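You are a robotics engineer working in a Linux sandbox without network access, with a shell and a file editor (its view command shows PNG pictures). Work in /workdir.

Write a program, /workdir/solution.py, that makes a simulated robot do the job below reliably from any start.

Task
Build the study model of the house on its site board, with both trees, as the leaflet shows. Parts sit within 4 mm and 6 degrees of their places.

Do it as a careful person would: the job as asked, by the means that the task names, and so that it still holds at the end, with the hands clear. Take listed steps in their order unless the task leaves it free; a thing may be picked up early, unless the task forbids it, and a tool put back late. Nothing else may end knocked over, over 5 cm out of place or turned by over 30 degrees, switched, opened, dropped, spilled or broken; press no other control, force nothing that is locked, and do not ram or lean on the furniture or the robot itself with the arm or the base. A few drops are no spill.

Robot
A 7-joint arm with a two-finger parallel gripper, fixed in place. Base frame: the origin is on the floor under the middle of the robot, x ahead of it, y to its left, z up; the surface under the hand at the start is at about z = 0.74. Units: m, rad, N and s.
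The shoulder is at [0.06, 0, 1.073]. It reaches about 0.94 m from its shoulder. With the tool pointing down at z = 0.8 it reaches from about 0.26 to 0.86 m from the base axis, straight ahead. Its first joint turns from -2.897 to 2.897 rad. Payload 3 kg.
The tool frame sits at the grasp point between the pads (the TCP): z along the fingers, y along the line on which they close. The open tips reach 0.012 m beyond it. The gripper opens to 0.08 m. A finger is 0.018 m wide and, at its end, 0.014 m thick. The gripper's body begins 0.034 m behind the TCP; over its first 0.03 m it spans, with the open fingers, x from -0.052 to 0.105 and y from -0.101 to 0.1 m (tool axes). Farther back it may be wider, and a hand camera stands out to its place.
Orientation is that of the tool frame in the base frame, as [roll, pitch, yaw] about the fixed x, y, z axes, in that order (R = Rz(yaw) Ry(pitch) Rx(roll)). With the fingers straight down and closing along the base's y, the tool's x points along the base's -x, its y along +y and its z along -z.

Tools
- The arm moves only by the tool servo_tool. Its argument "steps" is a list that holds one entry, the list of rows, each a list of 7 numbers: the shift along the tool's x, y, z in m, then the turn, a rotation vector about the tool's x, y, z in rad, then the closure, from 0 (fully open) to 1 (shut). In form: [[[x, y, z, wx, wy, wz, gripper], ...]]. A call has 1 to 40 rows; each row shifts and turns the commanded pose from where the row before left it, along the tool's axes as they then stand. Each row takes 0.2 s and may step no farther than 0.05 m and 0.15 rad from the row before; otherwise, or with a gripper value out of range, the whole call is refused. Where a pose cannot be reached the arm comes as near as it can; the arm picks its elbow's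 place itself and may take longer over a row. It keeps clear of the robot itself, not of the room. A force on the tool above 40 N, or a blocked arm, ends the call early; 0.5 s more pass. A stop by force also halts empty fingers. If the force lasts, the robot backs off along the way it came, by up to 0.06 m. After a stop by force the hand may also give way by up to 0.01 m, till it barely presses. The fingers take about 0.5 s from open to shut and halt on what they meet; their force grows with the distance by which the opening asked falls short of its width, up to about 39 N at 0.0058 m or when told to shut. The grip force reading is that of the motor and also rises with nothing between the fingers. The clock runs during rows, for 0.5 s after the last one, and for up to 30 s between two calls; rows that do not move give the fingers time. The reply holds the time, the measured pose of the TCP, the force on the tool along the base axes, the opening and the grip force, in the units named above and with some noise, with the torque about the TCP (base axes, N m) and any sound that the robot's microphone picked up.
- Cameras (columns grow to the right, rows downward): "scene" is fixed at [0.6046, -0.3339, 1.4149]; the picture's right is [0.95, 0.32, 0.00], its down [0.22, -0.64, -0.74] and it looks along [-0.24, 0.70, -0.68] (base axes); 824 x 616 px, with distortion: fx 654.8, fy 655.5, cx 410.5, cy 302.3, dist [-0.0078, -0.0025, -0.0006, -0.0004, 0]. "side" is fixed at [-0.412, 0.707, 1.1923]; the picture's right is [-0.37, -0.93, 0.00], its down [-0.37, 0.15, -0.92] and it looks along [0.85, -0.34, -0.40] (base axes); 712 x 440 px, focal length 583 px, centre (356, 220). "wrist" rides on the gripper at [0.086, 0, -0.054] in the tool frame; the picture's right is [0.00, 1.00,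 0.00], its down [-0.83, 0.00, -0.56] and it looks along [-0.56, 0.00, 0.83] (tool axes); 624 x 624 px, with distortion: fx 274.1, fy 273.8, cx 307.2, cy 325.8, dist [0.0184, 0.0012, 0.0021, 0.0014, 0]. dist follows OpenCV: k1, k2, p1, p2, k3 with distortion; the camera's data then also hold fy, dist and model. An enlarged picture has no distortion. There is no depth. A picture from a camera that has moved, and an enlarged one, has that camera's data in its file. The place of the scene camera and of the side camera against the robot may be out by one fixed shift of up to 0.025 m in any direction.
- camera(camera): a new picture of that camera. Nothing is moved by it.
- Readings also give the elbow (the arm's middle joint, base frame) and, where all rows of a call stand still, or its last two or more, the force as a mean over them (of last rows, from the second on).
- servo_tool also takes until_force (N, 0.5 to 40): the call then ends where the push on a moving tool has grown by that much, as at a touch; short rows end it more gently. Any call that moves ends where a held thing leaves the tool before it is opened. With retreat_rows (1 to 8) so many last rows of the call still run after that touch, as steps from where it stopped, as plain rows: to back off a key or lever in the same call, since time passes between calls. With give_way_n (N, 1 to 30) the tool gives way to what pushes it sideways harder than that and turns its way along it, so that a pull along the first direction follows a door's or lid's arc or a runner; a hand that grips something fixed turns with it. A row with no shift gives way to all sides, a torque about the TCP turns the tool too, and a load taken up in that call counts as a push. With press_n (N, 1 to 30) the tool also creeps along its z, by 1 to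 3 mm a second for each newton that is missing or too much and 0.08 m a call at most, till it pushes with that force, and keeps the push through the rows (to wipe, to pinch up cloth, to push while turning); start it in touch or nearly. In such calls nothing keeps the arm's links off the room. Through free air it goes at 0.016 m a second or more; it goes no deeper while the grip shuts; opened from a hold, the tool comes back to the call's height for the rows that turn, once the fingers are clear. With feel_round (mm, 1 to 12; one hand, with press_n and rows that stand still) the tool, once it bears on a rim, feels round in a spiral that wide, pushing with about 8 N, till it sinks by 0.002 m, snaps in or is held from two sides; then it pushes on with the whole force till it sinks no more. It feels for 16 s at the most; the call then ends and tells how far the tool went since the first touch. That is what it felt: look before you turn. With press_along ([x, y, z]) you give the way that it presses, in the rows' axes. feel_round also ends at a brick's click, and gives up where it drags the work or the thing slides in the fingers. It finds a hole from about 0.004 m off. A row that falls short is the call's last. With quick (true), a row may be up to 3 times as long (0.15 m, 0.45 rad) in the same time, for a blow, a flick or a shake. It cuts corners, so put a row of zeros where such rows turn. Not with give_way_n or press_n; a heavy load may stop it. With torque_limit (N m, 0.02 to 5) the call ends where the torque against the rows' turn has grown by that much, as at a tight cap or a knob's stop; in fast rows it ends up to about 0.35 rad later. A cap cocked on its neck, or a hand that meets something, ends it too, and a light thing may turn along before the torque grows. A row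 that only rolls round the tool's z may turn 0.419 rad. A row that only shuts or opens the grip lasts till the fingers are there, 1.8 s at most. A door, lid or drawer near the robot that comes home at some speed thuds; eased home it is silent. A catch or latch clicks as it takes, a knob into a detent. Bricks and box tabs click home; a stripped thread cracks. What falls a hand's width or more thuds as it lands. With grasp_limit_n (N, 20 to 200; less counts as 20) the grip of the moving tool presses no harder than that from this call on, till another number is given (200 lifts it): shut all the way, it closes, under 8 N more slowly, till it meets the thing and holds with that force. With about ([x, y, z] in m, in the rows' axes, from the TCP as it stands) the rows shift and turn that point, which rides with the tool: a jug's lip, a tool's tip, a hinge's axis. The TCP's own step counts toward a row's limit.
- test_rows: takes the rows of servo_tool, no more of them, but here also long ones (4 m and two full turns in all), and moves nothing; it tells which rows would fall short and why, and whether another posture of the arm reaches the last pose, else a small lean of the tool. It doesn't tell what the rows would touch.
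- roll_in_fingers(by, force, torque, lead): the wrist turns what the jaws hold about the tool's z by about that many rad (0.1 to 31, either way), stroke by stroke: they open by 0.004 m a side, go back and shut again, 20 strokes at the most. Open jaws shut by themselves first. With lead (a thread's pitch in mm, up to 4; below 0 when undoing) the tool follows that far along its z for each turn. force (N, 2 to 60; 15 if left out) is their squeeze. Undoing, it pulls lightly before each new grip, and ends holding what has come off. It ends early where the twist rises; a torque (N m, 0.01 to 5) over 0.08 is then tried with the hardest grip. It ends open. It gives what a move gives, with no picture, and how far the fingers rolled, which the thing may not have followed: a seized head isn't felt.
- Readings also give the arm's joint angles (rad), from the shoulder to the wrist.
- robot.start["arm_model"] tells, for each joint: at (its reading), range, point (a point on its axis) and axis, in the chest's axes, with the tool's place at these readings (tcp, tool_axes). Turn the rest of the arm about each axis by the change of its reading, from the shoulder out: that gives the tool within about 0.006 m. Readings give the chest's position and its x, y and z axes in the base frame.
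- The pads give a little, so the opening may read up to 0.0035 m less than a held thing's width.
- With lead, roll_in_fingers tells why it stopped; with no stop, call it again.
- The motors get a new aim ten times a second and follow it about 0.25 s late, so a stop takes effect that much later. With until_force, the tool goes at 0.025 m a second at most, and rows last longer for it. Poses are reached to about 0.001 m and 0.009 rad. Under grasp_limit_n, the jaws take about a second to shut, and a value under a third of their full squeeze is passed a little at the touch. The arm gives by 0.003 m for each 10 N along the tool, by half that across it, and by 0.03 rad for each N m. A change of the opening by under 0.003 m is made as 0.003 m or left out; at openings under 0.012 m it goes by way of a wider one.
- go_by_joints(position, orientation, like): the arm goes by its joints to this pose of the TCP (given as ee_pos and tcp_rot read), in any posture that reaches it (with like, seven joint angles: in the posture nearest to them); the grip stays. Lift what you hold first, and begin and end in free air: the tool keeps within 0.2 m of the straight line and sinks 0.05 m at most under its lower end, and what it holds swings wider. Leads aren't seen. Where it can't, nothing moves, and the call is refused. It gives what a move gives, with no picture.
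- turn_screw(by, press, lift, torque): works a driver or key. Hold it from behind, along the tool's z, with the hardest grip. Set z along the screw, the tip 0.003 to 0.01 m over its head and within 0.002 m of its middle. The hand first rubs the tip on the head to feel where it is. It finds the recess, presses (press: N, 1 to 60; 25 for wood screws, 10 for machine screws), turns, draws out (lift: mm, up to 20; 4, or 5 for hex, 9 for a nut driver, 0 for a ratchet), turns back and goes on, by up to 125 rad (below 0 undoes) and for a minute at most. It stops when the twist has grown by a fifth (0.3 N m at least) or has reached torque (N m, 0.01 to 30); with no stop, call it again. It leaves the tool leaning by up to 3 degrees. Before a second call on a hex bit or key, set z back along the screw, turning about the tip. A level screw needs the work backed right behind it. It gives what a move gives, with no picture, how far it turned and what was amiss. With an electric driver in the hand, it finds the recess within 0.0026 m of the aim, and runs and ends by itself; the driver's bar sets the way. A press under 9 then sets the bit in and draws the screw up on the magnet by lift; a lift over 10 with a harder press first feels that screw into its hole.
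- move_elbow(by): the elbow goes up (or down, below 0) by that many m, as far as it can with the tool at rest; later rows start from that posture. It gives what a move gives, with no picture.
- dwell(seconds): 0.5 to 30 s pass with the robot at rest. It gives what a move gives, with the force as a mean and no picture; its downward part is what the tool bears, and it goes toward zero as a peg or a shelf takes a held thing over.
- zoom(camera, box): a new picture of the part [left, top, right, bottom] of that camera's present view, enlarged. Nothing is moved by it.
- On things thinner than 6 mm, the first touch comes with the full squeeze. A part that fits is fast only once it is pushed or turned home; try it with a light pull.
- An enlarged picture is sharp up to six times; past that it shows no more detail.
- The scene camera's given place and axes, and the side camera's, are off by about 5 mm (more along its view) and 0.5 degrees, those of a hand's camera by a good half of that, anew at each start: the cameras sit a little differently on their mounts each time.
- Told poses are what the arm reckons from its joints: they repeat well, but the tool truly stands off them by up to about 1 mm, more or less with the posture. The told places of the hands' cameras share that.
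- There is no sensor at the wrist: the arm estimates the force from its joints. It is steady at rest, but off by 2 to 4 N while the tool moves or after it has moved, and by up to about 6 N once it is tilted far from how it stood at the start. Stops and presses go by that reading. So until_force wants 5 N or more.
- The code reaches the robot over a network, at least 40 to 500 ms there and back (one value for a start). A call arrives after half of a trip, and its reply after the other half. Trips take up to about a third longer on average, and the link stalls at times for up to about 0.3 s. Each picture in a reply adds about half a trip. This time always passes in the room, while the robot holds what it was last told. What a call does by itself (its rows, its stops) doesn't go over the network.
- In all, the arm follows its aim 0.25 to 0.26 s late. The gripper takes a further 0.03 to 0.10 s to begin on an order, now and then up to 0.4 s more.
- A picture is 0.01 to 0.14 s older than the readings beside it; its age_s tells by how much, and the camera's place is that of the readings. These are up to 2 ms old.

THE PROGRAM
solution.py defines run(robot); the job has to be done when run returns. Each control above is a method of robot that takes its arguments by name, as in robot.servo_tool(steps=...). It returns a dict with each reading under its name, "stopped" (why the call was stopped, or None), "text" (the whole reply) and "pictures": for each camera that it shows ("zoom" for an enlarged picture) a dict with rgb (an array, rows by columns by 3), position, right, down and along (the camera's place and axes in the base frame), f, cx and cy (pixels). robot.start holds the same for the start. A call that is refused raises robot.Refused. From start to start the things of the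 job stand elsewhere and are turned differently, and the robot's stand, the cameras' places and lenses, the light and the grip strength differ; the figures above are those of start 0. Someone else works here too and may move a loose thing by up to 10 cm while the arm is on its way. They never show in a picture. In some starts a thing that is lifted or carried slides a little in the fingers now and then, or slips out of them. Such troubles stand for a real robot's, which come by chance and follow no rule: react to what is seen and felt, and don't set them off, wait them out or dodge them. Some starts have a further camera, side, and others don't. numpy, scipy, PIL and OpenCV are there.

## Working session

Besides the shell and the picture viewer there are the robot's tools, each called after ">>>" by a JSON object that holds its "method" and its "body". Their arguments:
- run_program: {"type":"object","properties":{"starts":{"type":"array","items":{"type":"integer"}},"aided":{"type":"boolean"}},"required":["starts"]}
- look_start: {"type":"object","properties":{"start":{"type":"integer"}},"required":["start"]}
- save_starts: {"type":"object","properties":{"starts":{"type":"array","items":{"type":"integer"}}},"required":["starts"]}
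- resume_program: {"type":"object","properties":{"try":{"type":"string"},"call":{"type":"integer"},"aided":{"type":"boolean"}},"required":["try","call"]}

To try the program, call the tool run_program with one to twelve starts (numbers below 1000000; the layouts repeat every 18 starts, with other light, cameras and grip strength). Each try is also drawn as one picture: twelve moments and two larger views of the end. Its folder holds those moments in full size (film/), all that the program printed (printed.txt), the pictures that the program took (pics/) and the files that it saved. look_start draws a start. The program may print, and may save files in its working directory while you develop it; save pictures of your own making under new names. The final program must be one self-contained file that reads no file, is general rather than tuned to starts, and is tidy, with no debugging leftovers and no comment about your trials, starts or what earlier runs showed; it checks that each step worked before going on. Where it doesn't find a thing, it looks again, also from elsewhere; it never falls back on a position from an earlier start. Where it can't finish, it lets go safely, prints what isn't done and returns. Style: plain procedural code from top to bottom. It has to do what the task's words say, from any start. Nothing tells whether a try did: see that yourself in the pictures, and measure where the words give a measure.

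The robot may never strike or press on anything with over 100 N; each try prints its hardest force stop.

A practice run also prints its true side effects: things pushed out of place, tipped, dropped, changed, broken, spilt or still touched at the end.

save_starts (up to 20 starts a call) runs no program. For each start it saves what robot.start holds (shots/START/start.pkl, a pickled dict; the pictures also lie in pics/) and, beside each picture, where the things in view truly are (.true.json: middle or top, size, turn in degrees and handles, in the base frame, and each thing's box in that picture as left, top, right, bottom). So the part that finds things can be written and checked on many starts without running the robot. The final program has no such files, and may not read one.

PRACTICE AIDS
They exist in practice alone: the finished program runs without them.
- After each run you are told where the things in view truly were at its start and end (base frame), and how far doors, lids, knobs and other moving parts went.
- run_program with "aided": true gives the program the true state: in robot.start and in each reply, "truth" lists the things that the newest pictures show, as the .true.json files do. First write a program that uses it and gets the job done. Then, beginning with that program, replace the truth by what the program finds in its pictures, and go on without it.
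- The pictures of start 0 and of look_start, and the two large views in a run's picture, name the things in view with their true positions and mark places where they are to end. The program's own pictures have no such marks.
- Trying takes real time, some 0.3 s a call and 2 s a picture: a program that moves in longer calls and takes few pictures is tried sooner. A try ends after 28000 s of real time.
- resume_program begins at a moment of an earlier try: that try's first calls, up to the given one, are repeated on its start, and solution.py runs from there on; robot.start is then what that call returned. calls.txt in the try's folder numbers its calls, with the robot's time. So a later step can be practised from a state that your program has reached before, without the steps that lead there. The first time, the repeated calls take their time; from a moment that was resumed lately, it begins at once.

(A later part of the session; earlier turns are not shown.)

```bash
cd /workdir && cat src/f_see.py src/g_find.py; cat dev/dbg.py dev/run_survey.py dev/off.py build.py
```

```text
# ---------------------------------------------------------------- taking pictures

def told_camera(picture):
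    axes = np.c_[picture["right"], picture["down"], picture["along"]]
    return pose(Rotation.from_matrix(axes).as_matrix(), picture["position"])


def bare_view(job, name, picture):
    chain = [job["hand_link"], job["mount"]] if name == "wrist" else [job["fixed"][name]]
    return {"name": name, "chain": chain, "f": picture["f"], "centre": np.array([picture["cx"], picture["cy"]]) - 0.5,
            "size": picture["rgb"].shape[:2], "robot": robot_solids(job)}


def look(job, name, points=None):
    """A list with a new view of that camera, enlarged round the points; it is empty if they are out of sight."""
    whole = bare_view(job, name, job["robot"].start["pictures"][name])
    size = np.array(whole["size"][::-1])
    box = np.r_[0, 0, size]
    if points is not None:
        pixels = project(whole, points)[0]
        pixels = pixels[in_picture(whole, pixels)]
        if not len(pixels):
            return []
        extent = size * np.clip(((np.ptp(pixels, axis=0) + 24) / size).max(), 1 / 6, 1)
        corner = np.clip((pixels.min(0) + pixels.max(0) - extent) / 2, 0, size - extent)
        box = np.r_[corner, corner + extent]
    picture = job["robot"].zoom(camera=name, box=[int(edge) for edge in box])["pictures"]["zoom"]
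    if name == "wrist":
        told = told_camera(picture) @ inv(job["told_mount"])
        told[:3, 3] = (told[:3, 3] + job["hand"][:3, 3]) / 2
        job["hand"] = told
        job["hand_link"].update(link(told, HAND_SIGMA))
    view = bare_view(job, name, picture)
    if name != "wrist":
        view["chain"].append(link(np.eye(4), (0.3 * MM, 0.3 * MM, 0, 0.0005, 0.0005, 0.0005)))
    view["image"] = picture["rgb"].astype(np.float32) / 255
    if points is None:
        job["casts"][name] = colour_cast(view["image"])
    view["cast"] = job["casts"][name]
    job["count"] = view["number"] = job.get("count", 0) + 1  #dbg
    return [view]


def around(thing, margin):
    """The corners of the thing's bounds, grown by the margin."""
    return apply(where(thing), solid(SHAPES[thing["kind"]]["bounds"] + [[-margin], [margin]])["corners"])


# ---------------------------------------------------------------- finding things

def hues(rgb):
    return np.log(rgb + np.float32(0.03)) @ TO_HUES


def colour_cast(image):
    """The colour that the board would have in this picture, judged by the green table."""
    colours = hues(image[::4, ::4]).reshape(-1, 3)
    green = colours[(colours[:, 0] < -0.09) & (colours[:, 1] < -0.04)]
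    return np.median(green, axis=0) - COLOURS["table"][:3] if len(green) > 500 else np.array([0.13, -0.24, -0.45])


def likeness(view, rgb, colour):
    """How well colours in a view match a colour of the kit, from 0 to 1. Burnt-out channels may be any brighter."""
    model = np.array(list(COLOURS.values()), np.float32)[colour]
    wanted = model[..., :3] + np.float32(view["cast"])
    miss = np.log(rgb + np.float32(0.03)) - wanted @ inv(TO_HUES)
    burnt = rgb > 0.92
    shade = np.maximum(np.maximum(miss[..., :1], miss[..., 1:2]), miss[..., 2:])
    shade = np.where(burnt[..., :1] & burnt[..., 1:2] & burnt[..., 2:], np.maximum(shade, 0), shade)
    miss = np.where(burnt, shade, miss) @ TO_HUES / model[..., 3:]
    return 1 / (1 + (np.einsum("...i,...i", miss, miss) / 6) ** 3)


def known(job):
    return [thing for thing in job["things"] if thing["found"]]


def skin_colours(view, thing, others):
    """The colours that the view shows on the thing's visible faces, and the kit's colours there."""
    skin, T, eye = SHAPES[thing["kind"]]["skin"], where(thing), where(view)[:3, 3]
    points = apply(T, skin[:, :3])
    pixels = project(view, points)[0]
    keep = ((unit(eye - points) * (skin[:, 3:6] @ T[:3, :3].T)).sum(1) > 0.25) & in_picture(view, pixels)
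    keep[keep] = ~hidden(eye, points[keep], solids_for(view, thing, others))
    return sample(view["image"], pixels[None])[0][keep], skin[keep, 6].astype(int)


def agreement(views, thing, others):
    """How well the views bear out the thing's pose, from 0 to 1, and what share of its edges they show."""
    edges, colours = [np.zeros(2)], [np.full(1, 0.7)]
    for view in views:
        line = outline(view, thing, others)
        if len(line["local"]):
            find_edges(view, line, 1.5 * MM)
            tolerance = np.hypot(1.0, 0.5 * MM * line["scale"])[:, None]
            needed = np.maximum(0.03, line["strength"].max(1, keepdims=True) / 2.5)
            hits = (np.minimum(line["strength"] / needed, 1) ** 2 / (1 + (line["offsets"] / tolerance) ** 4)).max(1)
            burnt = sample(view["image"], line["pixels"][None])[0].min(1) > 0.92
            edges.append(hits[(line["vague"] == 0) & ~(burnt & (hits < 0.8))])
            colours.append(likeness(view, *skin_colours(view, thing, others)))
    thing["parts"] = np.array([np.concatenate(edges).mean(), np.concatenate(colours).mean()])  #dbg
    score = np.concatenate(edges).mean() * min(1.0, np.concatenate(colours).mean() / 0.7)
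    return float(score), max(map(len, edges)) / len(SHAPES[thing["kind"]]["edges"])


def silhouette(view, shape, T):
    """A mask of the pixels that a shape covers."""
    mask = np.zeros(view["size"], np.uint8)
    lumps = [solid(box)["corners"] for box in shape["boxes"]] or [shape["points"]]
    for lump in lumps:
        pixels, depth = project(view, apply(T, lump))
        if depth.min() > 1 * MM:
            cv2.fillConvexPoly(mask, cv2.convexHull(np.clip(pixels, -9999, 9999).round().astype(np.int32)), 1)
    return cv2.dilate(mask, np.ones((3, 3), np.uint8))


def open_pixels(view, others):
    """Weights that leave out the pixels which the robot and the known things account for."""
    weight = np.ones(view["size"], np.float32)
    for thing in others:
        shape = SHAPES[thing["kind"]]
        mask = silhouette(view, shape, where(thing)) > 0
        for colour in np.unique(shape["skin"][:, 6]).astype(int):
            weight[mask] *= 1 - likeness(view, view["image"][mask], colour)
    if "no_robot" not in view:
        rows, columns = np.mgrid[2:view["size"][0]:4, 2:view["size"][1]:4]
        rays = np.c_[(np.c_[columns.ravel(), rows.ravel()] - view["centre"]) / view["f"], np.ones(rows.size)]
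        robot = hidden(where(view)[:3, 3], apply(where(view), 2 * rays), view["robot"]).reshape(rows.shape)
        view["no_robot"] = cv2.resize(1 - robot.astype(np.float32), view["size"][::-1])
    return weight * view["no_robot"]


def probes(shape, step):
    """Points just inside and just outside of a shape, with their colours and their weights in a search."""
    edges = shape["edges"][shape["edges"][:, 12] > 0]
    round_skin = shape["skin"][np.abs(shape["skin"][:, 3:6]).max(1) < 0.99]
    outer = np.vstack([np.c_[edges[:, :3] + step * (edges[:, 6:9] + edges[:, 9:12]), edges[:, 13]],
                       np.c_[round_skin[:, :3] + 1.4 * step * round_skin[:, 3:6], round_skin[:, 6]]])
    outer = outer[~inside(shape, outer[:, :3], step / 2)]
    inner = np.c_[shape["skin"][:, :3] - 1.5 * MM * shape["skin"][:, 3:6], shape["skin"][:, 6]]
    shares = {colour: np.sqrt(np.mean(inner[:, 3] == colour)) for colour in np.unique(inner[:, 3])}
    rows = []
    for colour, share in shares.items():
        for points, sign in ((inner, 1), (outer, -1)):
            chosen = np.random.default_rng(0).permutation(points[points[:, 3] == colour])[:int(110 * share) + 4]
            rows += [np.r_[row, sign * share / sum(shares.values()) / len(chosen)] for row in chosen]
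    return np.array(rows)


def evidence(view, weight, colour):
    """For each pixel, how much it speaks for the colour and how much it has to say. The bare table says most."""
    own = likeness(view, view["image"], colour)
    weight = weight * np.minimum(own + likeness(view, view["image"], TABLE) + 0.25, 1)
    return cv2.blur(np.dstack([weight * own, weight]), (3, 3))


def top_grid(job, cell):
    """The corner of a grid over the table, and a mask of its cells that lie on the top."""
    corner = job["top"].min(0) - 0.1
    mask = np.zeros(((job["top"].max(0) + 0.1 - corner) / cell).astype(int), np.uint8)
    return corner, cv2.fillConvexPoly(mask, ((job["top"] - corner) / cell)[:, ::-1].astype(np.int32), 1)


def level_map(views, evidences, corner, cell, size, height):
    """How far the views agree on a colour in each cell of a level grid."""
    plane = np.array([[0, cell, corner[0]], [cell, 0, corner[1]], [0, 0, height], [0, 0, 1]])
    total = np.zeros((*size, 2), np.float32)
    for view, image in zip(views, evidences):
        lens = np.array([[view["f"], 0, view["centre"][0]], [0, view["f"], view["centre"][1]], [0, 0, 1]])
        total += cv2.warpPerspective(image, lens @ inv(where(view))[:3] @ plane, size[::-1],
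                                     flags=cv2.WARP_INVERSE_MAP | cv2.INTER_LINEAR)
    return ((total[..., 0] + 0.1) / (total[..., 1] + 0.3)) ** 2


def find_top(job, views):
    """Learns the outline of the table's top."""
    cell = 5 * MM
    corner, mask = top_grid(job, cell)
    evidences = [evidence(view, open_pixels(view, []), TABLE) for view in views]
    green = level_map(views, evidences, corner, cell, mask.shape, job["table"]) > 0.5
    green = cv2.morphologyEx(green.astype(np.uint8), cv2.MORPH_OPEN, np.ones((7, 7), np.uint8))
    if green.sum() * cell ** 2 > 0.2:
        job["top"] = cv2.convexHull(np.argwhere(green).astype(np.int32))[:, 0] * cell + corner


def search(job, kind, views, stances, count):
    """The likeliest poses of a thing, by where the views agree on its colours.

    A stance is a pose over the table and the angle by which that may be turned about the vertical.
    """
    shape, weights = SHAPES[kind], [open_pixels(view, known(job)) for view in views]
    cell = float(np.clip(np.median(np.ptp(shape["bounds"], axis=0)) / 22, 3.5 * MM, 10 * MM))
    corner, top = top_grid(job, cell)
    rows = probes(shape, 1.3 * cell)
    colours = rows[:, 3].astype(int)
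    evidences = {colour: [evidence(*pair, colour) for pair in zip(views, weights)] for colour in set(colours)}

    @functools.lru_cache(maxsize=None)
    def layer(colour, level):
        return level_map(views, evidences[colour], corner, cell, top.shape, job["table"] + level * cell)

    results = []
    for rest, sweep in stances:
        centre = apply(rest, shape["centre"])
        rest = shift(-centre[0], -centre[1]) @ rest
        points = apply(rest, rows[:, :3]) / cell
        stack = [layer(colour, round(level)).ravel() for colour, level in zip(colours, points[:, 2])]
        presence = np.max([layer(colour, round(centre[2] / cell)) for colour in evidences], axis=0)
        seeds = np.flatnonzero(cv2.dilate(presence, np.ones((7, 7), np.uint8)) * top > 0.3)
        places = np.c_[np.unravel_index(seeds, top.shape)] * cell + corner
        for yaw in spaced(0, sweep, 1.3 / norm(points[:, :2], axis=1).max()) if len(seeds) else ():
            offsets = apply(turn(z=yaw), points)[:, :2].round().astype(int) @ [top.shape[1], 1]
            score = sum(weight * one.take(seeds + offset, mode="clip")
                        for one, offset, weight in zip(stack, offsets, rows[:, 4].tolist()))
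            for _ in range(3):
                best = score.argmax()
                results.append((score[best], shift(*places[best], job["table"]) @ turn(z=yaw) @ rest))
                score[np.abs(places - places[best]).max(1) < 0.03] = -1
    chosen = []
    for score, T in sorted(results, key=lambda result: -result[0]):
        if score > 0.08 and len(chosen) < count and all(apart(kind, T, other) > 4 * cell for other in chosen):
            chosen.append(T)
            job.setdefault("scores", []).append(round(float(score), 2))  #dbg
    return chosen


def twins(kind, T):
    """The poses in which a thing looks just as it does in this one."""
    count = SHAPES[kind]["symmetry"]
    return [T @ turn(z=2 * PI * k / count) for k in range(count)]


def apart(kind, T, other):
    """How far a thing's corners lie from each other in two poses, at the most."""
    corners = solid(SHAPES[kind]["bounds"])["corners"]
    return min(norm(apply(twin, corners) - apply(other, corners), axis=1).max() for twin in twins(kind, T))


def set_pose(thing, T, sigma=ON_A_TOP, base=(), anchor=None):
    """Sets a thing's pose. It rides on the base chain, and fits move it about the anchor."""
    anchor = shift(*apply(T, SHAPES[thing["kind"]]["centre"])) if anchor is None else anchor
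    thing["link"].update(link(inv(where({"chain": base})) @ anchor, sigma))
    thing["offset"].update(link(inv(anchor) @ T))
    thing["chain"] = [*base, thing["link"], thing["offset"]]


def overlaps(thing, others):
    """Tells whether the thing would share its room with one of the others."""
    shape = SHAPES[thing["kind"]]
    core = apply(where(thing), shape["skin"][::5, :3] - 2 * MM * shape["skin"][::5, 3:6])
    return any(inside(SHAPES[other["kind"]], apply(inv(where(other)), core)).mean() > 0.05
               for other in others if other is not thing)


def best_views(views, thing, others, count):
    """The views that show the most of the thing."""
    worth = [np.sqrt(outline(view, thing, others)["scale"]).sum() for view in views]
    return [views[k] for k in np.argsort(worth)[::-1][:count] if worth[k] > 0]


def try_pose(job, thing, views, T, sigma, reach):
    """Fits the thing from a pose that is out by up to the reach (mm). Returns how well it fits, and where."""
    others = known(job)
    set_pose(thing, T, sigma)
    views = best_views(views, thing, others, 3)
    fit(views, [thing], [thing["link"]], others, [step for step in (20, 12, 7, 4, 2.5, 1.5) if step <= reach])
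    score, seen = agreement(views, thing, others)
    return (score if seen > 0.08 and not overlaps(thing, others) else 0.0), where(thing)


def best_fit(job, thing, views, guesses, sigma=ON_A_TOP):
    """Fits the thing from each guess, and leaves it in the pose that is borne out best. Tells whether that will do."""
    shape, results = SHAPES[thing["kind"]], []
    before = where(thing) if thing["chain"] else None
    for reach, T in itertools.product((4, max(7, shape["radius"] / MM / 4)), guesses):
        if not results or max(score for score, _ in results) < 0.88:
            results.append(try_pose(job, thing, views, T, sigma, reach))
    score, T = max(results, key=lambda result: result[0], default=(0, None))
    if score > 0.3 and shape["symmetry"] == 1 and T[2, 2] > 0.9:
        results.append(try_pose(job, thing, views, T @ turn(z=PI), sigma, 4))
        score, T = max(results, key=lambda result: result[0])
    if results: note(job, "fit", thing["kind"], job.pop("scores", ""), np.array([r[0] for r in results]), T[:3, 3] * 1000)  #dbg
    thing["score"] = score  #dbg
    thing["found"] = score > (0.55 if thing["kind"] in FURNISHINGS else SURE)
    if thing["found"] or before is not None:
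        set_pose(thing, T if thing["found"] else before)
    else:
        thing["chain"] = []
    return thing["found"]


def rack_places(job, kind):
    """The poses in which a rack can hold a part of this kind."""
    wanted = {"column": "column rack", "wall": "wall rack"}.get(kind.split()[-1])
    return [where(rack) @ shift(x * MM, y * MM, z * MM) for rack in known(job) for name, x, y, z in RACK_SLOTS
            if rack["kind"] == name == wanted]


def find(job, thing, views, sigma=ON_A_TOP):
    """Looks for a thing all over the views."""
    kind, shape = thing["kind"], SHAPES[thing["kind"]]
    if kind == "leaflet":
        facing = turn(z=to_polar(job, where(job["board"]))[0] - PI / 2 - 1.0) @ shift(z=2 * MM) @ turn(x=LEAFLET_LEAN)
        return best_fit(job, thing, views, search(job, kind, views, [(facing, 2.0)], 4))
    if best_fit(job, thing, views, rack_places(job, kind)):
        return True
    return best_fit(job, thing, views, search(job, kind, views, [(np.eye(4), 2 * PI / shape["symmetry"])], 4), sigma)


def look_down_from(job, bearing, distance, roll, lean=0.0):
    """Takes the hand high over the table and returns a list with the wrist camera's view from there."""
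    goal = from_polar(job, bearing, np.clip(distance, 0.34, 0.66), job["table"] + 0.31, roll, 0.0, lean)
    return look(job, "wrist") if travel(job, goal) else []


def find_board(job):
    """Looks from above wherever the fixed cameras suggest a board, and then all along the table."""
    board, places = job["board"], []
    for name in job["fixed"]:
        places += [to_polar(job, T)[:2] for T in search(job, board["kind"], look(job, name), [(np.eye(4), 2 * PI)], 1)]
    start = to_polar(job, job["hand"])
    places += [(start[0] + offset, 0.5) for offset in (0.0, 0.5, -0.5)]
    for bearing, distance in places:
        views = look_down_from(job, bearing, distance - 0.08, 0.0)
        if views and find(job, board, views, (0.01, 0.01, 0.005, 0.01, 0.01, 0.15)):
            return
    raise RuntimeError("the site board was not found")


def calibrate(job):
    """Views the board from four sides to learn how the cameras truly sit. Returns the wide views taken meanwhile."""
    board, wide, close = job["board"], [], []
    bearing, distance = to_polar(job, where(board))[:2]
    for roll, lean, back in ((0.0, 0.0, 0.06), (PI / 2, 0.3, 0.04), (-PI / 2, 0.3, 0.04), (-PI, 0.0, 0.02)):
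        views = look_down_from(job, bearing + back * np.sin(roll) / distance, distance - back * np.cos(roll), roll, lean)
        wide += views
        close += look(job, "wrist", around(board, 5 * MM)) if views else []
    set_pose(board, where(board), (0.01, 0.01, 0.002, 0, 0, 0.1))
    fit(close, [board], [job["mount"], board["link"]], [], (8, 5, 3))
    fit(close, [board], [job["mount"], board["link"]] + [view["chain"][0] for view in close], [], (2, 1.5))
    job["table"] = where(board)[2, 3]
    set_pose(board, where(board))
    note(job, "mount", to_six(inv(job["mount"]["prior"]) @ job["mount"]["T"]) * 1000, "table", job["table"] * 1000, agreement(close, board, []))  #dbg
    for name, camera in job["fixed"].items():
        views = look(job, name, around(board, 0.04))
        fit(views, [board], [camera], [], (35, 25, 18, 12, 8, 5, 3, 2, 1.5))
        note(job, name, to_six(inv(camera["prior"]) @ camera["T"]) * 1000, agreement(views, board, []))  #dbg
        score, seen = agreement(views, board, [])
        close += views if score > 0.6 and seen > 0.15 else []
    for view in close:
        rgb, colours = skin_colours(view, board, [])
        job["casts"][view["name"]] = np.median(hues(rgb[colours == 0]), axis=0)
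    for view in wide:
        view["cast"] = job["casts"]["wrist"]
    dump(job, "calib", close)  #dbg
    return wide


def fixed_views(job, points=None, names=("scene", "side")):
    """New views of those fixed cameras whose true place is known."""
    return [view for name in names if name in job["casts"] for view in look(job, name, points)]


def survey(job, views):
    """Adds views of both ends of the table and looks for all that is not found yet."""
    bearing = to_polar(job, where(job["board"]))[0]
    for offset in (-0.55, 0.55):
        views = views + look_down_from(job, bearing + offset, 0.55, 0.0) + fixed_views(job, names=["scene"])
    dump(job, "survey", views)  #dbg
    find_top(job, views)
    for thing in job["things"]:
        if not thing["found"]:
            find(job, thing, views)


def new_job(robot):
    start = robot.start
    hand = pose(Rotation.from_euler("xyz", start["tcp_rot"]).as_matrix(), start["ee_pos"])
    mount = inv(hand) @ told_camera(start["pictures"]["wrist"])
    shoulder = np.add(start["chest position"], start["arm_model"]["point"][1])
    kinds = ["site board", *FURNISHINGS] + [step[0] for step in STEPS]
    things = [{"kind": kind, "link": {}, "offset": {}, "chain": [], "found": False, "step": None} for kind in kinds]
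    job = {"robot": robot, "things": things, "board": things[0], "held": None, "table": TABLE_HEIGHT,
           "shoulder": shoulder, "top": shoulder[:2] + ring(16)[:, :2],
           "rolls": np.array(start["arm_model"]["range"][6]), "aim": hand, "aim_doubt": np.eye(6), "closure": 0.0,
           "told_mount": mount, "mount": link(mount, [4 * MM] * 3 + [0.008] * 3), "casts": {},
           "fixed": {name: link(told_camera(picture), [0.02] * 3 + [0.01] * 3)
                     for name, picture in start["pictures"].items() if name != "wrist"}}
    take_reading(job, start)
    return job


import pickle, time  #dbg
np.set_printoptions(precision=2, suppress=True, linewidth=200)  #dbg
T0 = time.time()  #dbg
def note(job, *words):  #dbg
    with open("log.txt", "a") as f: print("%4.0f %5.1f #%d" % (time.time() - T0, job["reading"]["time_s"], job.get("count", 0)), *[round(float(w), 2) if isinstance(w, (float, np.floating)) else w for w in words], file=f)  #dbg
def pack(view):  #dbg
    return dict(view, image=cv2.imencode(".png", (view["image"] * 255).round().astype(np.uint8))[1])  #dbg
def dump(job, name, views, **more):  #dbg
    with open("%03d_%s.pkl" % (job.get("count", 0), name), "wb") as f: pickle.dump(({k: v for k, v in job.items() if k != "robot"}, [pack(v) for v in views], more), f)  #dbg


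def run(robot):
    job = new_job(robot)
    find_board(job)
    survey(job, calibrate(job))
    print([t["kind"] for t in job["things"] if not t["found"]], round(time.time() - T0))
import sys,glob,json,os;sys.path[:0]=['/workdir']
from mont import mont
_f=sorted(glob.glob('/workdir/src/*.py'));_f.insert(1,'/workdir/dev/dbg.py')
for _x in _f: exec(compile(open(_x).read(),_x,'exec'))
def note(job,*w): print('   ',*[round(float(x),2) if isinstance(x,(float,np.floating)) else x for x in w])
def dump(*a,**k): pass
KN={'site board':'site board','window wall':'window wall','red wall':'red wall','blue wall':'blue wall','model column':'column','model staircase':'staircase','long floor slab':'long slab','terrace slab':'terrace slab','notched wall':'notched wall','roof beam':'beam','roof slab':'roof'}
def truth(s):
    th={}
    for f in glob.glob(f'/workdir/shots/{s%18}/pics/*.true.json'):
        for t in json.load(open(f))['things']: th[(t['name'],tuple(t['centre']))]=t
    return [(KN[t['name']],shift(*t['centre'][:2],t['foot_top_z'][0])@turn(z=np.radians(t['yaw']))) for t in th.values()]
def load(f):
    job,views,more=pickle.load(open(f,'rb'))
    for v in views: v['image']=cv2.imdecode(v['image'],1).astype('f4')/255
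    return job,views,more
def draw(view,things,others=None,k=1):
    im=(view['image'][...,::-1]*255).astype('u1').copy()
    if k>1: im=cv2.resize(im,None,fx=k,fy=k,interpolation=cv2.INTER_CUBIC)
    for t in things:
        l=outline(view,t,others or things)
        for q,c in zip(l['pixels'],l['vague']): cv2.circle(im,tuple((((q+.5)*k-.5)*16).round().astype(int)),13,(255,0,0) if c else (0,0,255),-1,cv2.LINE_AA,4)
    return im
class Fake:
    Refused=ValueError
    def __init__(s,n): s.start=pickle.load(open(f'/workdir/shots/{n}/start.pkl','rb'))
    def zoom(s,camera,box): return {'pictures':{'zoom':s.start['pictures'][camera]}}
    def test_rows(s,steps): return {}
import sys,glob
final='final' in sys.argv
files=sorted(glob.glob('/workdir/src/*.py'))
if not final: files.insert(1,'/workdir/dev/dbg.py')
files+=[a for a in sys.argv[1:] if a.endswith('.py')]
s=''.join(open(f).read() for f in files)
if final: s=''.join(l for l in s.splitlines(True) if not l.rstrip().endswith('#dbg'))
open('/workdir/solution.py','w').write(s);compile(s,'solution.py','exec');print(len(s.splitlines()),'lines')
```

View /workdir/start0/pics/000_scene.png

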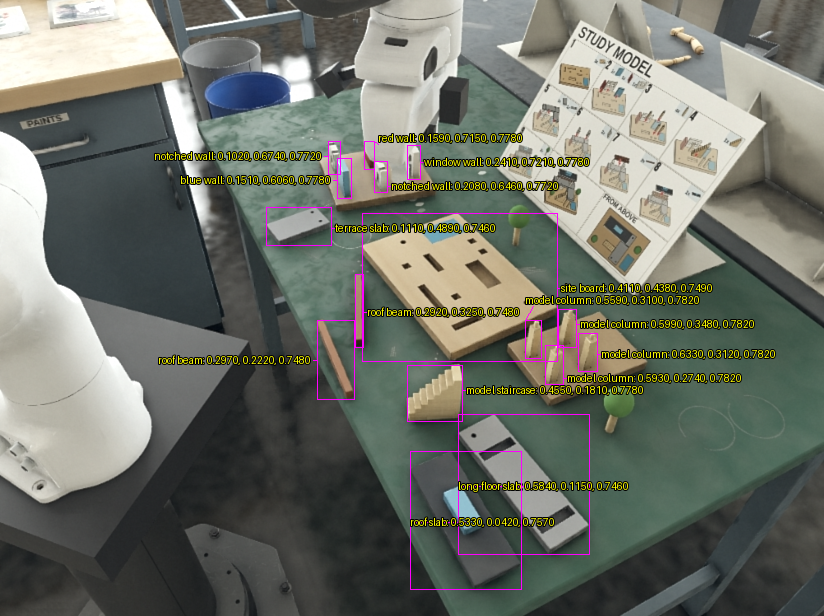

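```bash
cd /workdir && cat dev/ed.py dev/basic.py t9.py; ls runs pics shots | head -120; cat shots/0/pics/*scene*.true.json | head -c 2500
```

```text
import glob
def sub(a,b,n=1):
    hits=[f for f in sorted(glob.glob('/workdir/src/*.py')) if a in open(f).read()]
    assert hits,('missing',a)
    total=sum(open(f).read().count(a) for f in hits)
    assert n is None or total==n,('count',total,a)
    for f in hits:
        s=open(f).read();open(f,'w').write(s.replace(a,b))
def redef(name,text):
    import re
    for f in sorted(glob.glob('/workdir/src/*.py')):
        s=open(f).read();m=re.search(r'^def %s\(.*?(?=^\n\n(?:def |@|# -)|\Z)'%name,s,re.S|re.M)
        if m:
            t=text.strip('\n')
            open(f,'w').write(s[:m.start()]+t+'\n'+s[m.end():] if t else s[:m.start()-2]+s[m.end():]);return
    raise KeyError(name)
import numpy as np, time, pickle
from scipy.spatial.transform import Rotation as Rot
def pose(R=np.eye(3),p=(0,0,0)):
    T=np.eye(4);T[:3,:3]=R;T[:3,3]=p;return T
def rz(a): return Rot.from_euler('z',a).as_matrix()
def ry(a): return Rot.from_euler('y',a).as_matrix()
def rx(a): return Rot.from_euler('x',a).as_matrix()
def down(psi,tilt=0): return rz(psi)@np.diag([-1.,1,-1])@ry(tilt)
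def told(r): return pose(Rot.from_euler('xyz',r['tcp_rot']).as_matrix(),r['ee_pos'])
S={}
def init(robot):
    S.update(robot=robot,r=robot.start,cmd=told(robot.start),g=0,log=[])
def go(T,g=None,step=.045,turn=.14,**kw):
    if g is not None: S['g']=g
    A=S['cmd'];w=Rot.from_matrix(A[:3,:3].T@T[:3,:3]).as_rotvec();d=T[:3,3]-A[:3,3]
    n=max(1,int(np.ceil(max(np.linalg.norm(d)/step,np.linalg.norm(w)/turn))))
    rows=[];R=A[:3,:3]
    for i in range(n):
        rows.append([*map(float,R.T@d/n),*map(float,w/n),S['g']]);R=R@Rot.from_rotvec(w/n).as_matrix()
    for i in range(0,n,40):
        r=S['robot'].servo_tool(steps=[rows[i:i+40]],**kw)
    S['r']=r;S['cmd']=T.copy()
    if r['stopped']: print('STOP',r['text']);S['cmd']=told(r)
    return r
def err(T):
    M=told(S['r']);return np.r_[M[:3,3]-T[:3,3],Rot.from_matrix(M[:3,:3]@T[:3,:3].T).as_rotvec()]*1000
CAM=pose(np.array([[0,1,0],[-.8285,0,-.56],[-.56,0,.8285]]).T,[.086,0,-.054])
def snap(tag,P=None,rad=None,cam='wrist'):
    rb=S['robot']
    if P is None: p=rb.camera(camera=cam)['pictures'][cam]
    else:
        c=rb.start['pictures'][cam]
        C=told(S['r'])@CAM if cam=='wrist' else pose(np.c_[c['right'],c['down'],c['along']],c['position'])
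        q=C[:3,:3].T@(np.array(P)-C[:3,3]);u=c['f']*q[0]/q[2]+c['cx'];v=c['f']*q[1]/q[2]+c['cy'];h=c['f']*rad/q[2]
        H,W=c['rgb'].shape[:2]
        p=rb.zoom(camera=cam,box=[int(max(0,u-h)),int(max(0,v-h)),int(min(W,u+h)),int(min(H,v+h))])['pictures']['zoom']
    S['log'].append((tag,cam,p,{k:v for k,v in S['r'].items() if k!='pictures'}))
def save(): pickle.dump(S['log'],open('log.pkl','wb'))
np.set_printoptions(precision=1,suppress=True,linewidth=200)
exec(open('dev/off.py').read())
def note(*a): pass
for s in map(int,sys.argv[1:]):
    job,V,_=load(f'dev/lab{s}.pkl');ref=[(t['kind'],where(t)) for t in known(job)];t0=time.time()
    for v in V: v['cast']=colour_cast(v['image']);v['robot'][0]=(hand_shape(.08),)+v['robot'][0][1:]
    for t in job['things'][1:]: t['found']=False;t['chain']=[]
    o=[];job['top']=job['shoulder'][:2]+ring(16)[:,:2];find_top(job,V);o.append('top %.2f'%cv2.contourArea(job['top'].astype('f4')))
    for t in job['things'][1:]:
        find(job,t,V)
        e=min([apart(t['kind'],where(t),T)*1000 for k,T in ref if k==t['kind']],default=-1) if t['found'] else 999
        if t['kind']=='leaflet': o.append('leaflet %s %.0f %.2f %s'%(where(t)[:2,3],np.degrees(yaw_of(where(t))),t['score'],(agreement(best_views(V,t,[],3),t,[]),t['parts'])[1]))
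        elif e>1.5 or t['score']<.8: o.append('%s e%.1f s%.2f'%(t['kind'],e,t['score']))
    print(s,'%.0fs'%(time.time()-t0),'; '.join(o))
pics:

runs:
002_start1
003_start0
004_start0
005_start0
006_start0
007_start1
008_start1
009_start0
010_start0
011_start0
012_start2
012_start5
013_start0
013_start1
013_start10
013_start13
013_start15
013_start17
013_start3
013_start4
013_start7
013_start8

shots:
0
1
10
11
12
13
14
15
16
17
18
19
2
20
21
22
23
24
25
26
27
28
29
3
30
31
32
33
34
35
37
4
5
55
6
7
8
9
{"time_s": 0.0, "things": [{"name": "site board", "centre": [0.411, 0.438, 0.749], "size": [0.28, 0.19, 0.018], "yaw": 139.0, "tilt": 0, "foot_top_z": [0.74, 0.758], "box": [362, 213, 557, 361]}, {"name": "window wall", "centre": [0.241, 0.721, 0.778], "size": [0.08, 0.012, 0.064], "yaw": -54.0, "tilt": 0, "foot_top_z": [0.746, 0.81], "box": [407, 145, 420, 179]}, {"name": "red wall", "centre": [0.159, 0.715, 0.778], "size": [0.048, 0.012, 0.064], "yaw": -54.0, "tilt": 0, "foot_top_z": [0.746, 0.81], "box": [364, 141, 374, 169]}, {"name": "blue wall", "centre": [0.151, 0.606, 0.778], "size": [0.048, 0.012, 0.064], "yaw": -54.0, "tilt": 0, "foot_top_z": [0.746, 0.81], "box": [337, 158, 351, 198]}, {"name": "model column", "centre": [0.559, 0.31, 0.782], "size": [0.012, 0.012, 0.073], "yaw": -47.0, "tilt": 0, "foot_top_z": [0.746, 0.819], "box": [525, 320, 541, 358]}, {"name": "model column", "centre": [0.593, 0.274, 0.782], "size": [0.012, 0.012, 0.073], "yaw": -47.0, "tilt": 0, "foot_top_z": [0.746, 0.819], "box": [545, 345, 563, 384]}, {"name": "model column", "centre": [0.599, 0.348, 0.782], "size": [0.012, 0.012, 0.073], "yaw": -47.0, "tilt": 0, "foot_top_z": [0.746, 0.819], "box": [558, 309, 576, 347]}, {"name": "model column", "centre": [0.633, 0.312, 0.782], "size":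 [0.012, 0.012, 0.073], "yaw": -47.0, "tilt": 0, "foot_top_z": [0.746, 0.819], "box": [578, 333, 597, 371]}, {"name": "model staircase", "centre": [0.455, 0.181, 0.778], "size": [0.066, 0.026, 0.076], "yaw": 23.0, "tilt": 0, "foot_top_z": [0.74, 0.816], "box": [407, 365, 462, 421]}, {"name": "long floor slab", "centre": [0.584, 0.115, 0.746], "size": [0.18, 0.056, 0.012], "yaw": 140.0, "tilt": 0, "foot_top_z": [0.74, 0.752], "box": [458, 414, 589, 554]}, {"name": "terrace slab", "centre": [0.111, 0.489, 0.746], "size": [0.056, 0.098, 0.012], "yaw": 142.0, "tilt": 0, "foot_top_z": [0.74, 0.752], "box": [266, 207, 331, 245]}, {"name": "notched wall", "centre": [0.208, 0.646, 0.772], "size": [0.048, 0.012, 0.052], "yaw": -54.0, "tilt": 0, "foot_top_z": [0.746, 0.798], "box": [374, 161, 387, 192]}, {"name": "notched wall", "centre": [0.102, 0.674, 0.772], "size": [0.048, 0.012, 0.052], "yaw": -54.0, "tilt": 0, "foot_top_z": [0.746, 0.798], "box": [328, 141, 340, 174]}, {"name": "roof beam", "centre": [0.297, 0.222, 0.748], "size": [0.144, 0.01, 0.016], "yaw": -50.0, "tilt": 0, "foot_top_z": [0.74, 0.756], "box": [317, 320, 354, 399]}, {"name": "roof beam", "centre": [0.292, 0.325, 0.748], "siz
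```

```bash
cd /workdir && grep -h -E " (mount|scene|side) " runs/013_*/log.txt | cut -c1-150; cat runs/013_start0/calls.txt | cut -c1-150 | tail -12
```

```text
  26  29.4 #11 mount [ 0.71  0.05 -3.16  0.58 -3.78  1.23] table 739.73 (np.float64(0.9901280212905968), 0.7257240204429302)
  28  29.4 #12 scene [ -5.73 -17.01 -12.06  -9.59   0.64   0.7 ] (np.float64(0.9914647468489888), 0.7257240204429302)
  30  29.4 #13 side [ -7.61  -9.31 -10.39   2.14  -0.18  -0.25] (np.float64(0.9922744327048049), 0.7257240204429302)
  26  33.0 #11 mount [-0.8   0.07 -1.25 -0.37  2.38 -0.6 ] table 739.72 (np.float64(0.6571884633826676), 0.7257240204429302)
  28  33.0 #12 scene [  9.46   2.39 -11.8    2.93  -4.89   0.09] (np.float64(0.6581183737190514), 0.7257240204429302)
  29  33.0 #13 side [ 0.83 10.51  6.02  5.39 -1.49 11.94] (np.float64(0.6221959201629519), 0.7257240204429302)
  21  22.4 #11 mount [-1.82 -0.74 -2.34  0.49  0.48  1.27] table 740.45 (np.float64(0.9703999015095909), 0.7257240204429302)
  22  22.4 #12 scene [ -2.47 -16.99   5.12  -1.33  -4.61  -5.02] (np.float64(0.9871504264444406), 0.7257240204429302)
  23  22.4 #13 side [ 11.07   1.82   2.84   7.05 -13.22   6.18] (np.float64(0.7592929783289792), 0.7257240204429302)
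  22  22.5 #11 mount [ 0.54 -1.92  4.71  3.43  9.41 -2.75] table 740.47 (np.float64(0.8448964263018681), 0.7257240204429302)
  23  22.5 #12 scene [  6.39  -1.16 -17.69   2.44   6.24  -0.66] (np.float64(0.7882898431882889), 0.7257240204429302)
  24  22.5 #13 side [ 10.66 -25.39 -78.52 -15.41  -0.67   0.09] (np.float64(0.7714042576526752), 0.7257240204429302)
  23  24.8 #11 mount [ 0.8   0.7  -2.72 -3.06  4.74  2.42] table 739.1 (np.float64(0.9941034794410786), 0.7257240204429302)
  25  24.8 #12 scene [  5.1   -7.81 -10.02   1.22   1.86   9.78] (np.float64(0.993711327628352), 0.7257240204429302)
  25  24.8 #13 side [  3.03 -11.82  -5.88   0.05   4.76   4.15] (np.float64(0.9930903632868068), 0.7257240204429302)
  21  22.1 #11 mount [ 0.28 -0.24 -2.72 -7.56 -0.48 -1.48] table 739.99 (np.float64(0.9941676228766723), 0.7257240204429302)
  22  22.1 #12 scene [ -8.7  -11.52  -5.36  -6.51  -4.53   3.03] (np.float64(0.9916948930002437), 0.7257240204429302)
  23  22.1 #13 side [ 9.72  5.29 25.08  3.51 -4.28  5.76] (np.float64(0.75219859300241), 0.7257240204429302)
  23  25.7 #11 mount [ 1.56 -2.98 -0.9   0.15 -0.42 -3.2 ] table 740.3 (np.float64(0.9905534111094401), 0.7257240204429302)
  24  25.7 #12 scene [ -5.43  -5.87 -14.17  -1.85   1.71   9.44] (np.float64(0.9956288122219102), 0.7257240204429302)
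  25  25.7 #13 side [-2.92 -7.16 -2.94  1.21 -0.27  1.78] (np.float64(0.9937995107956111), 0.7257240204429302)
  23  24.3 #11 mount [-1.45 -1.1   1.13  0.7   2.57  1.33] table 740.17 (np.float64(0.9956618148298674), 0.7257240204429302)
  24  24.3 #12 scene [ -4.17 -12.44 -14.17  -2.57  -4.04   1.4 ] (np.float64(0.9933650887600806), 0.7257240204429302)
  26  24.3 #13 side [ 13.97   8.   -26.06  10.96  -4.24  -4.18] (np.float64(0.6183592267857003), 0.7257240204429302)
  23  28.7 #11 mount [ 0.88 -1.87  1.96  1.   -0.39  2.7 ] table 739.86 (np.float64(0.9961597595756186), 0.7257240204429302)
  25  28.7 #12 scene [ -6.9  -10.62  -8.09  -5.35  -6.34  -1.52] (np.float64(0.9960005902851747), 0.7257240204429302)
  27  28.7 #13 side [12.13 -8.65 -6.32 -5.27  1.05  1.76] (np.float64(0.9946945788402421), 0.7257240204429302)
  24  22.5 #11 mount [ 2.47 -2.52  9.25  2.48 -0.57 -1.85] table 741.1 (np.float64(0.8518037112578389), 0.7257240204429302)
  26  22.5 #12 scene [-5.9  -7.67 -1.01  2.59  4.89 -0.26] (np.float64(0.8394593129643281), 0.7257240204429302)
  27  22.5 #13 side [  2.38 -10.74 -10.59  -3.28  -0.91   0.62] (np.float64(0.7958297600189265), 0.7257240204429302)
20 29.8 s zoom
21 30.4 s zoom
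22 31.4 s zoom
23 32.2 s zoom
24 33.2 s test_rows
25 40.9 s servo_tool
26 41.2 s zoom
27 41.8 s zoom
28 42.5 s test_rows
29 47.0 s servo_tool
30 47.4 s zoom
31 47.9 s zoom
```

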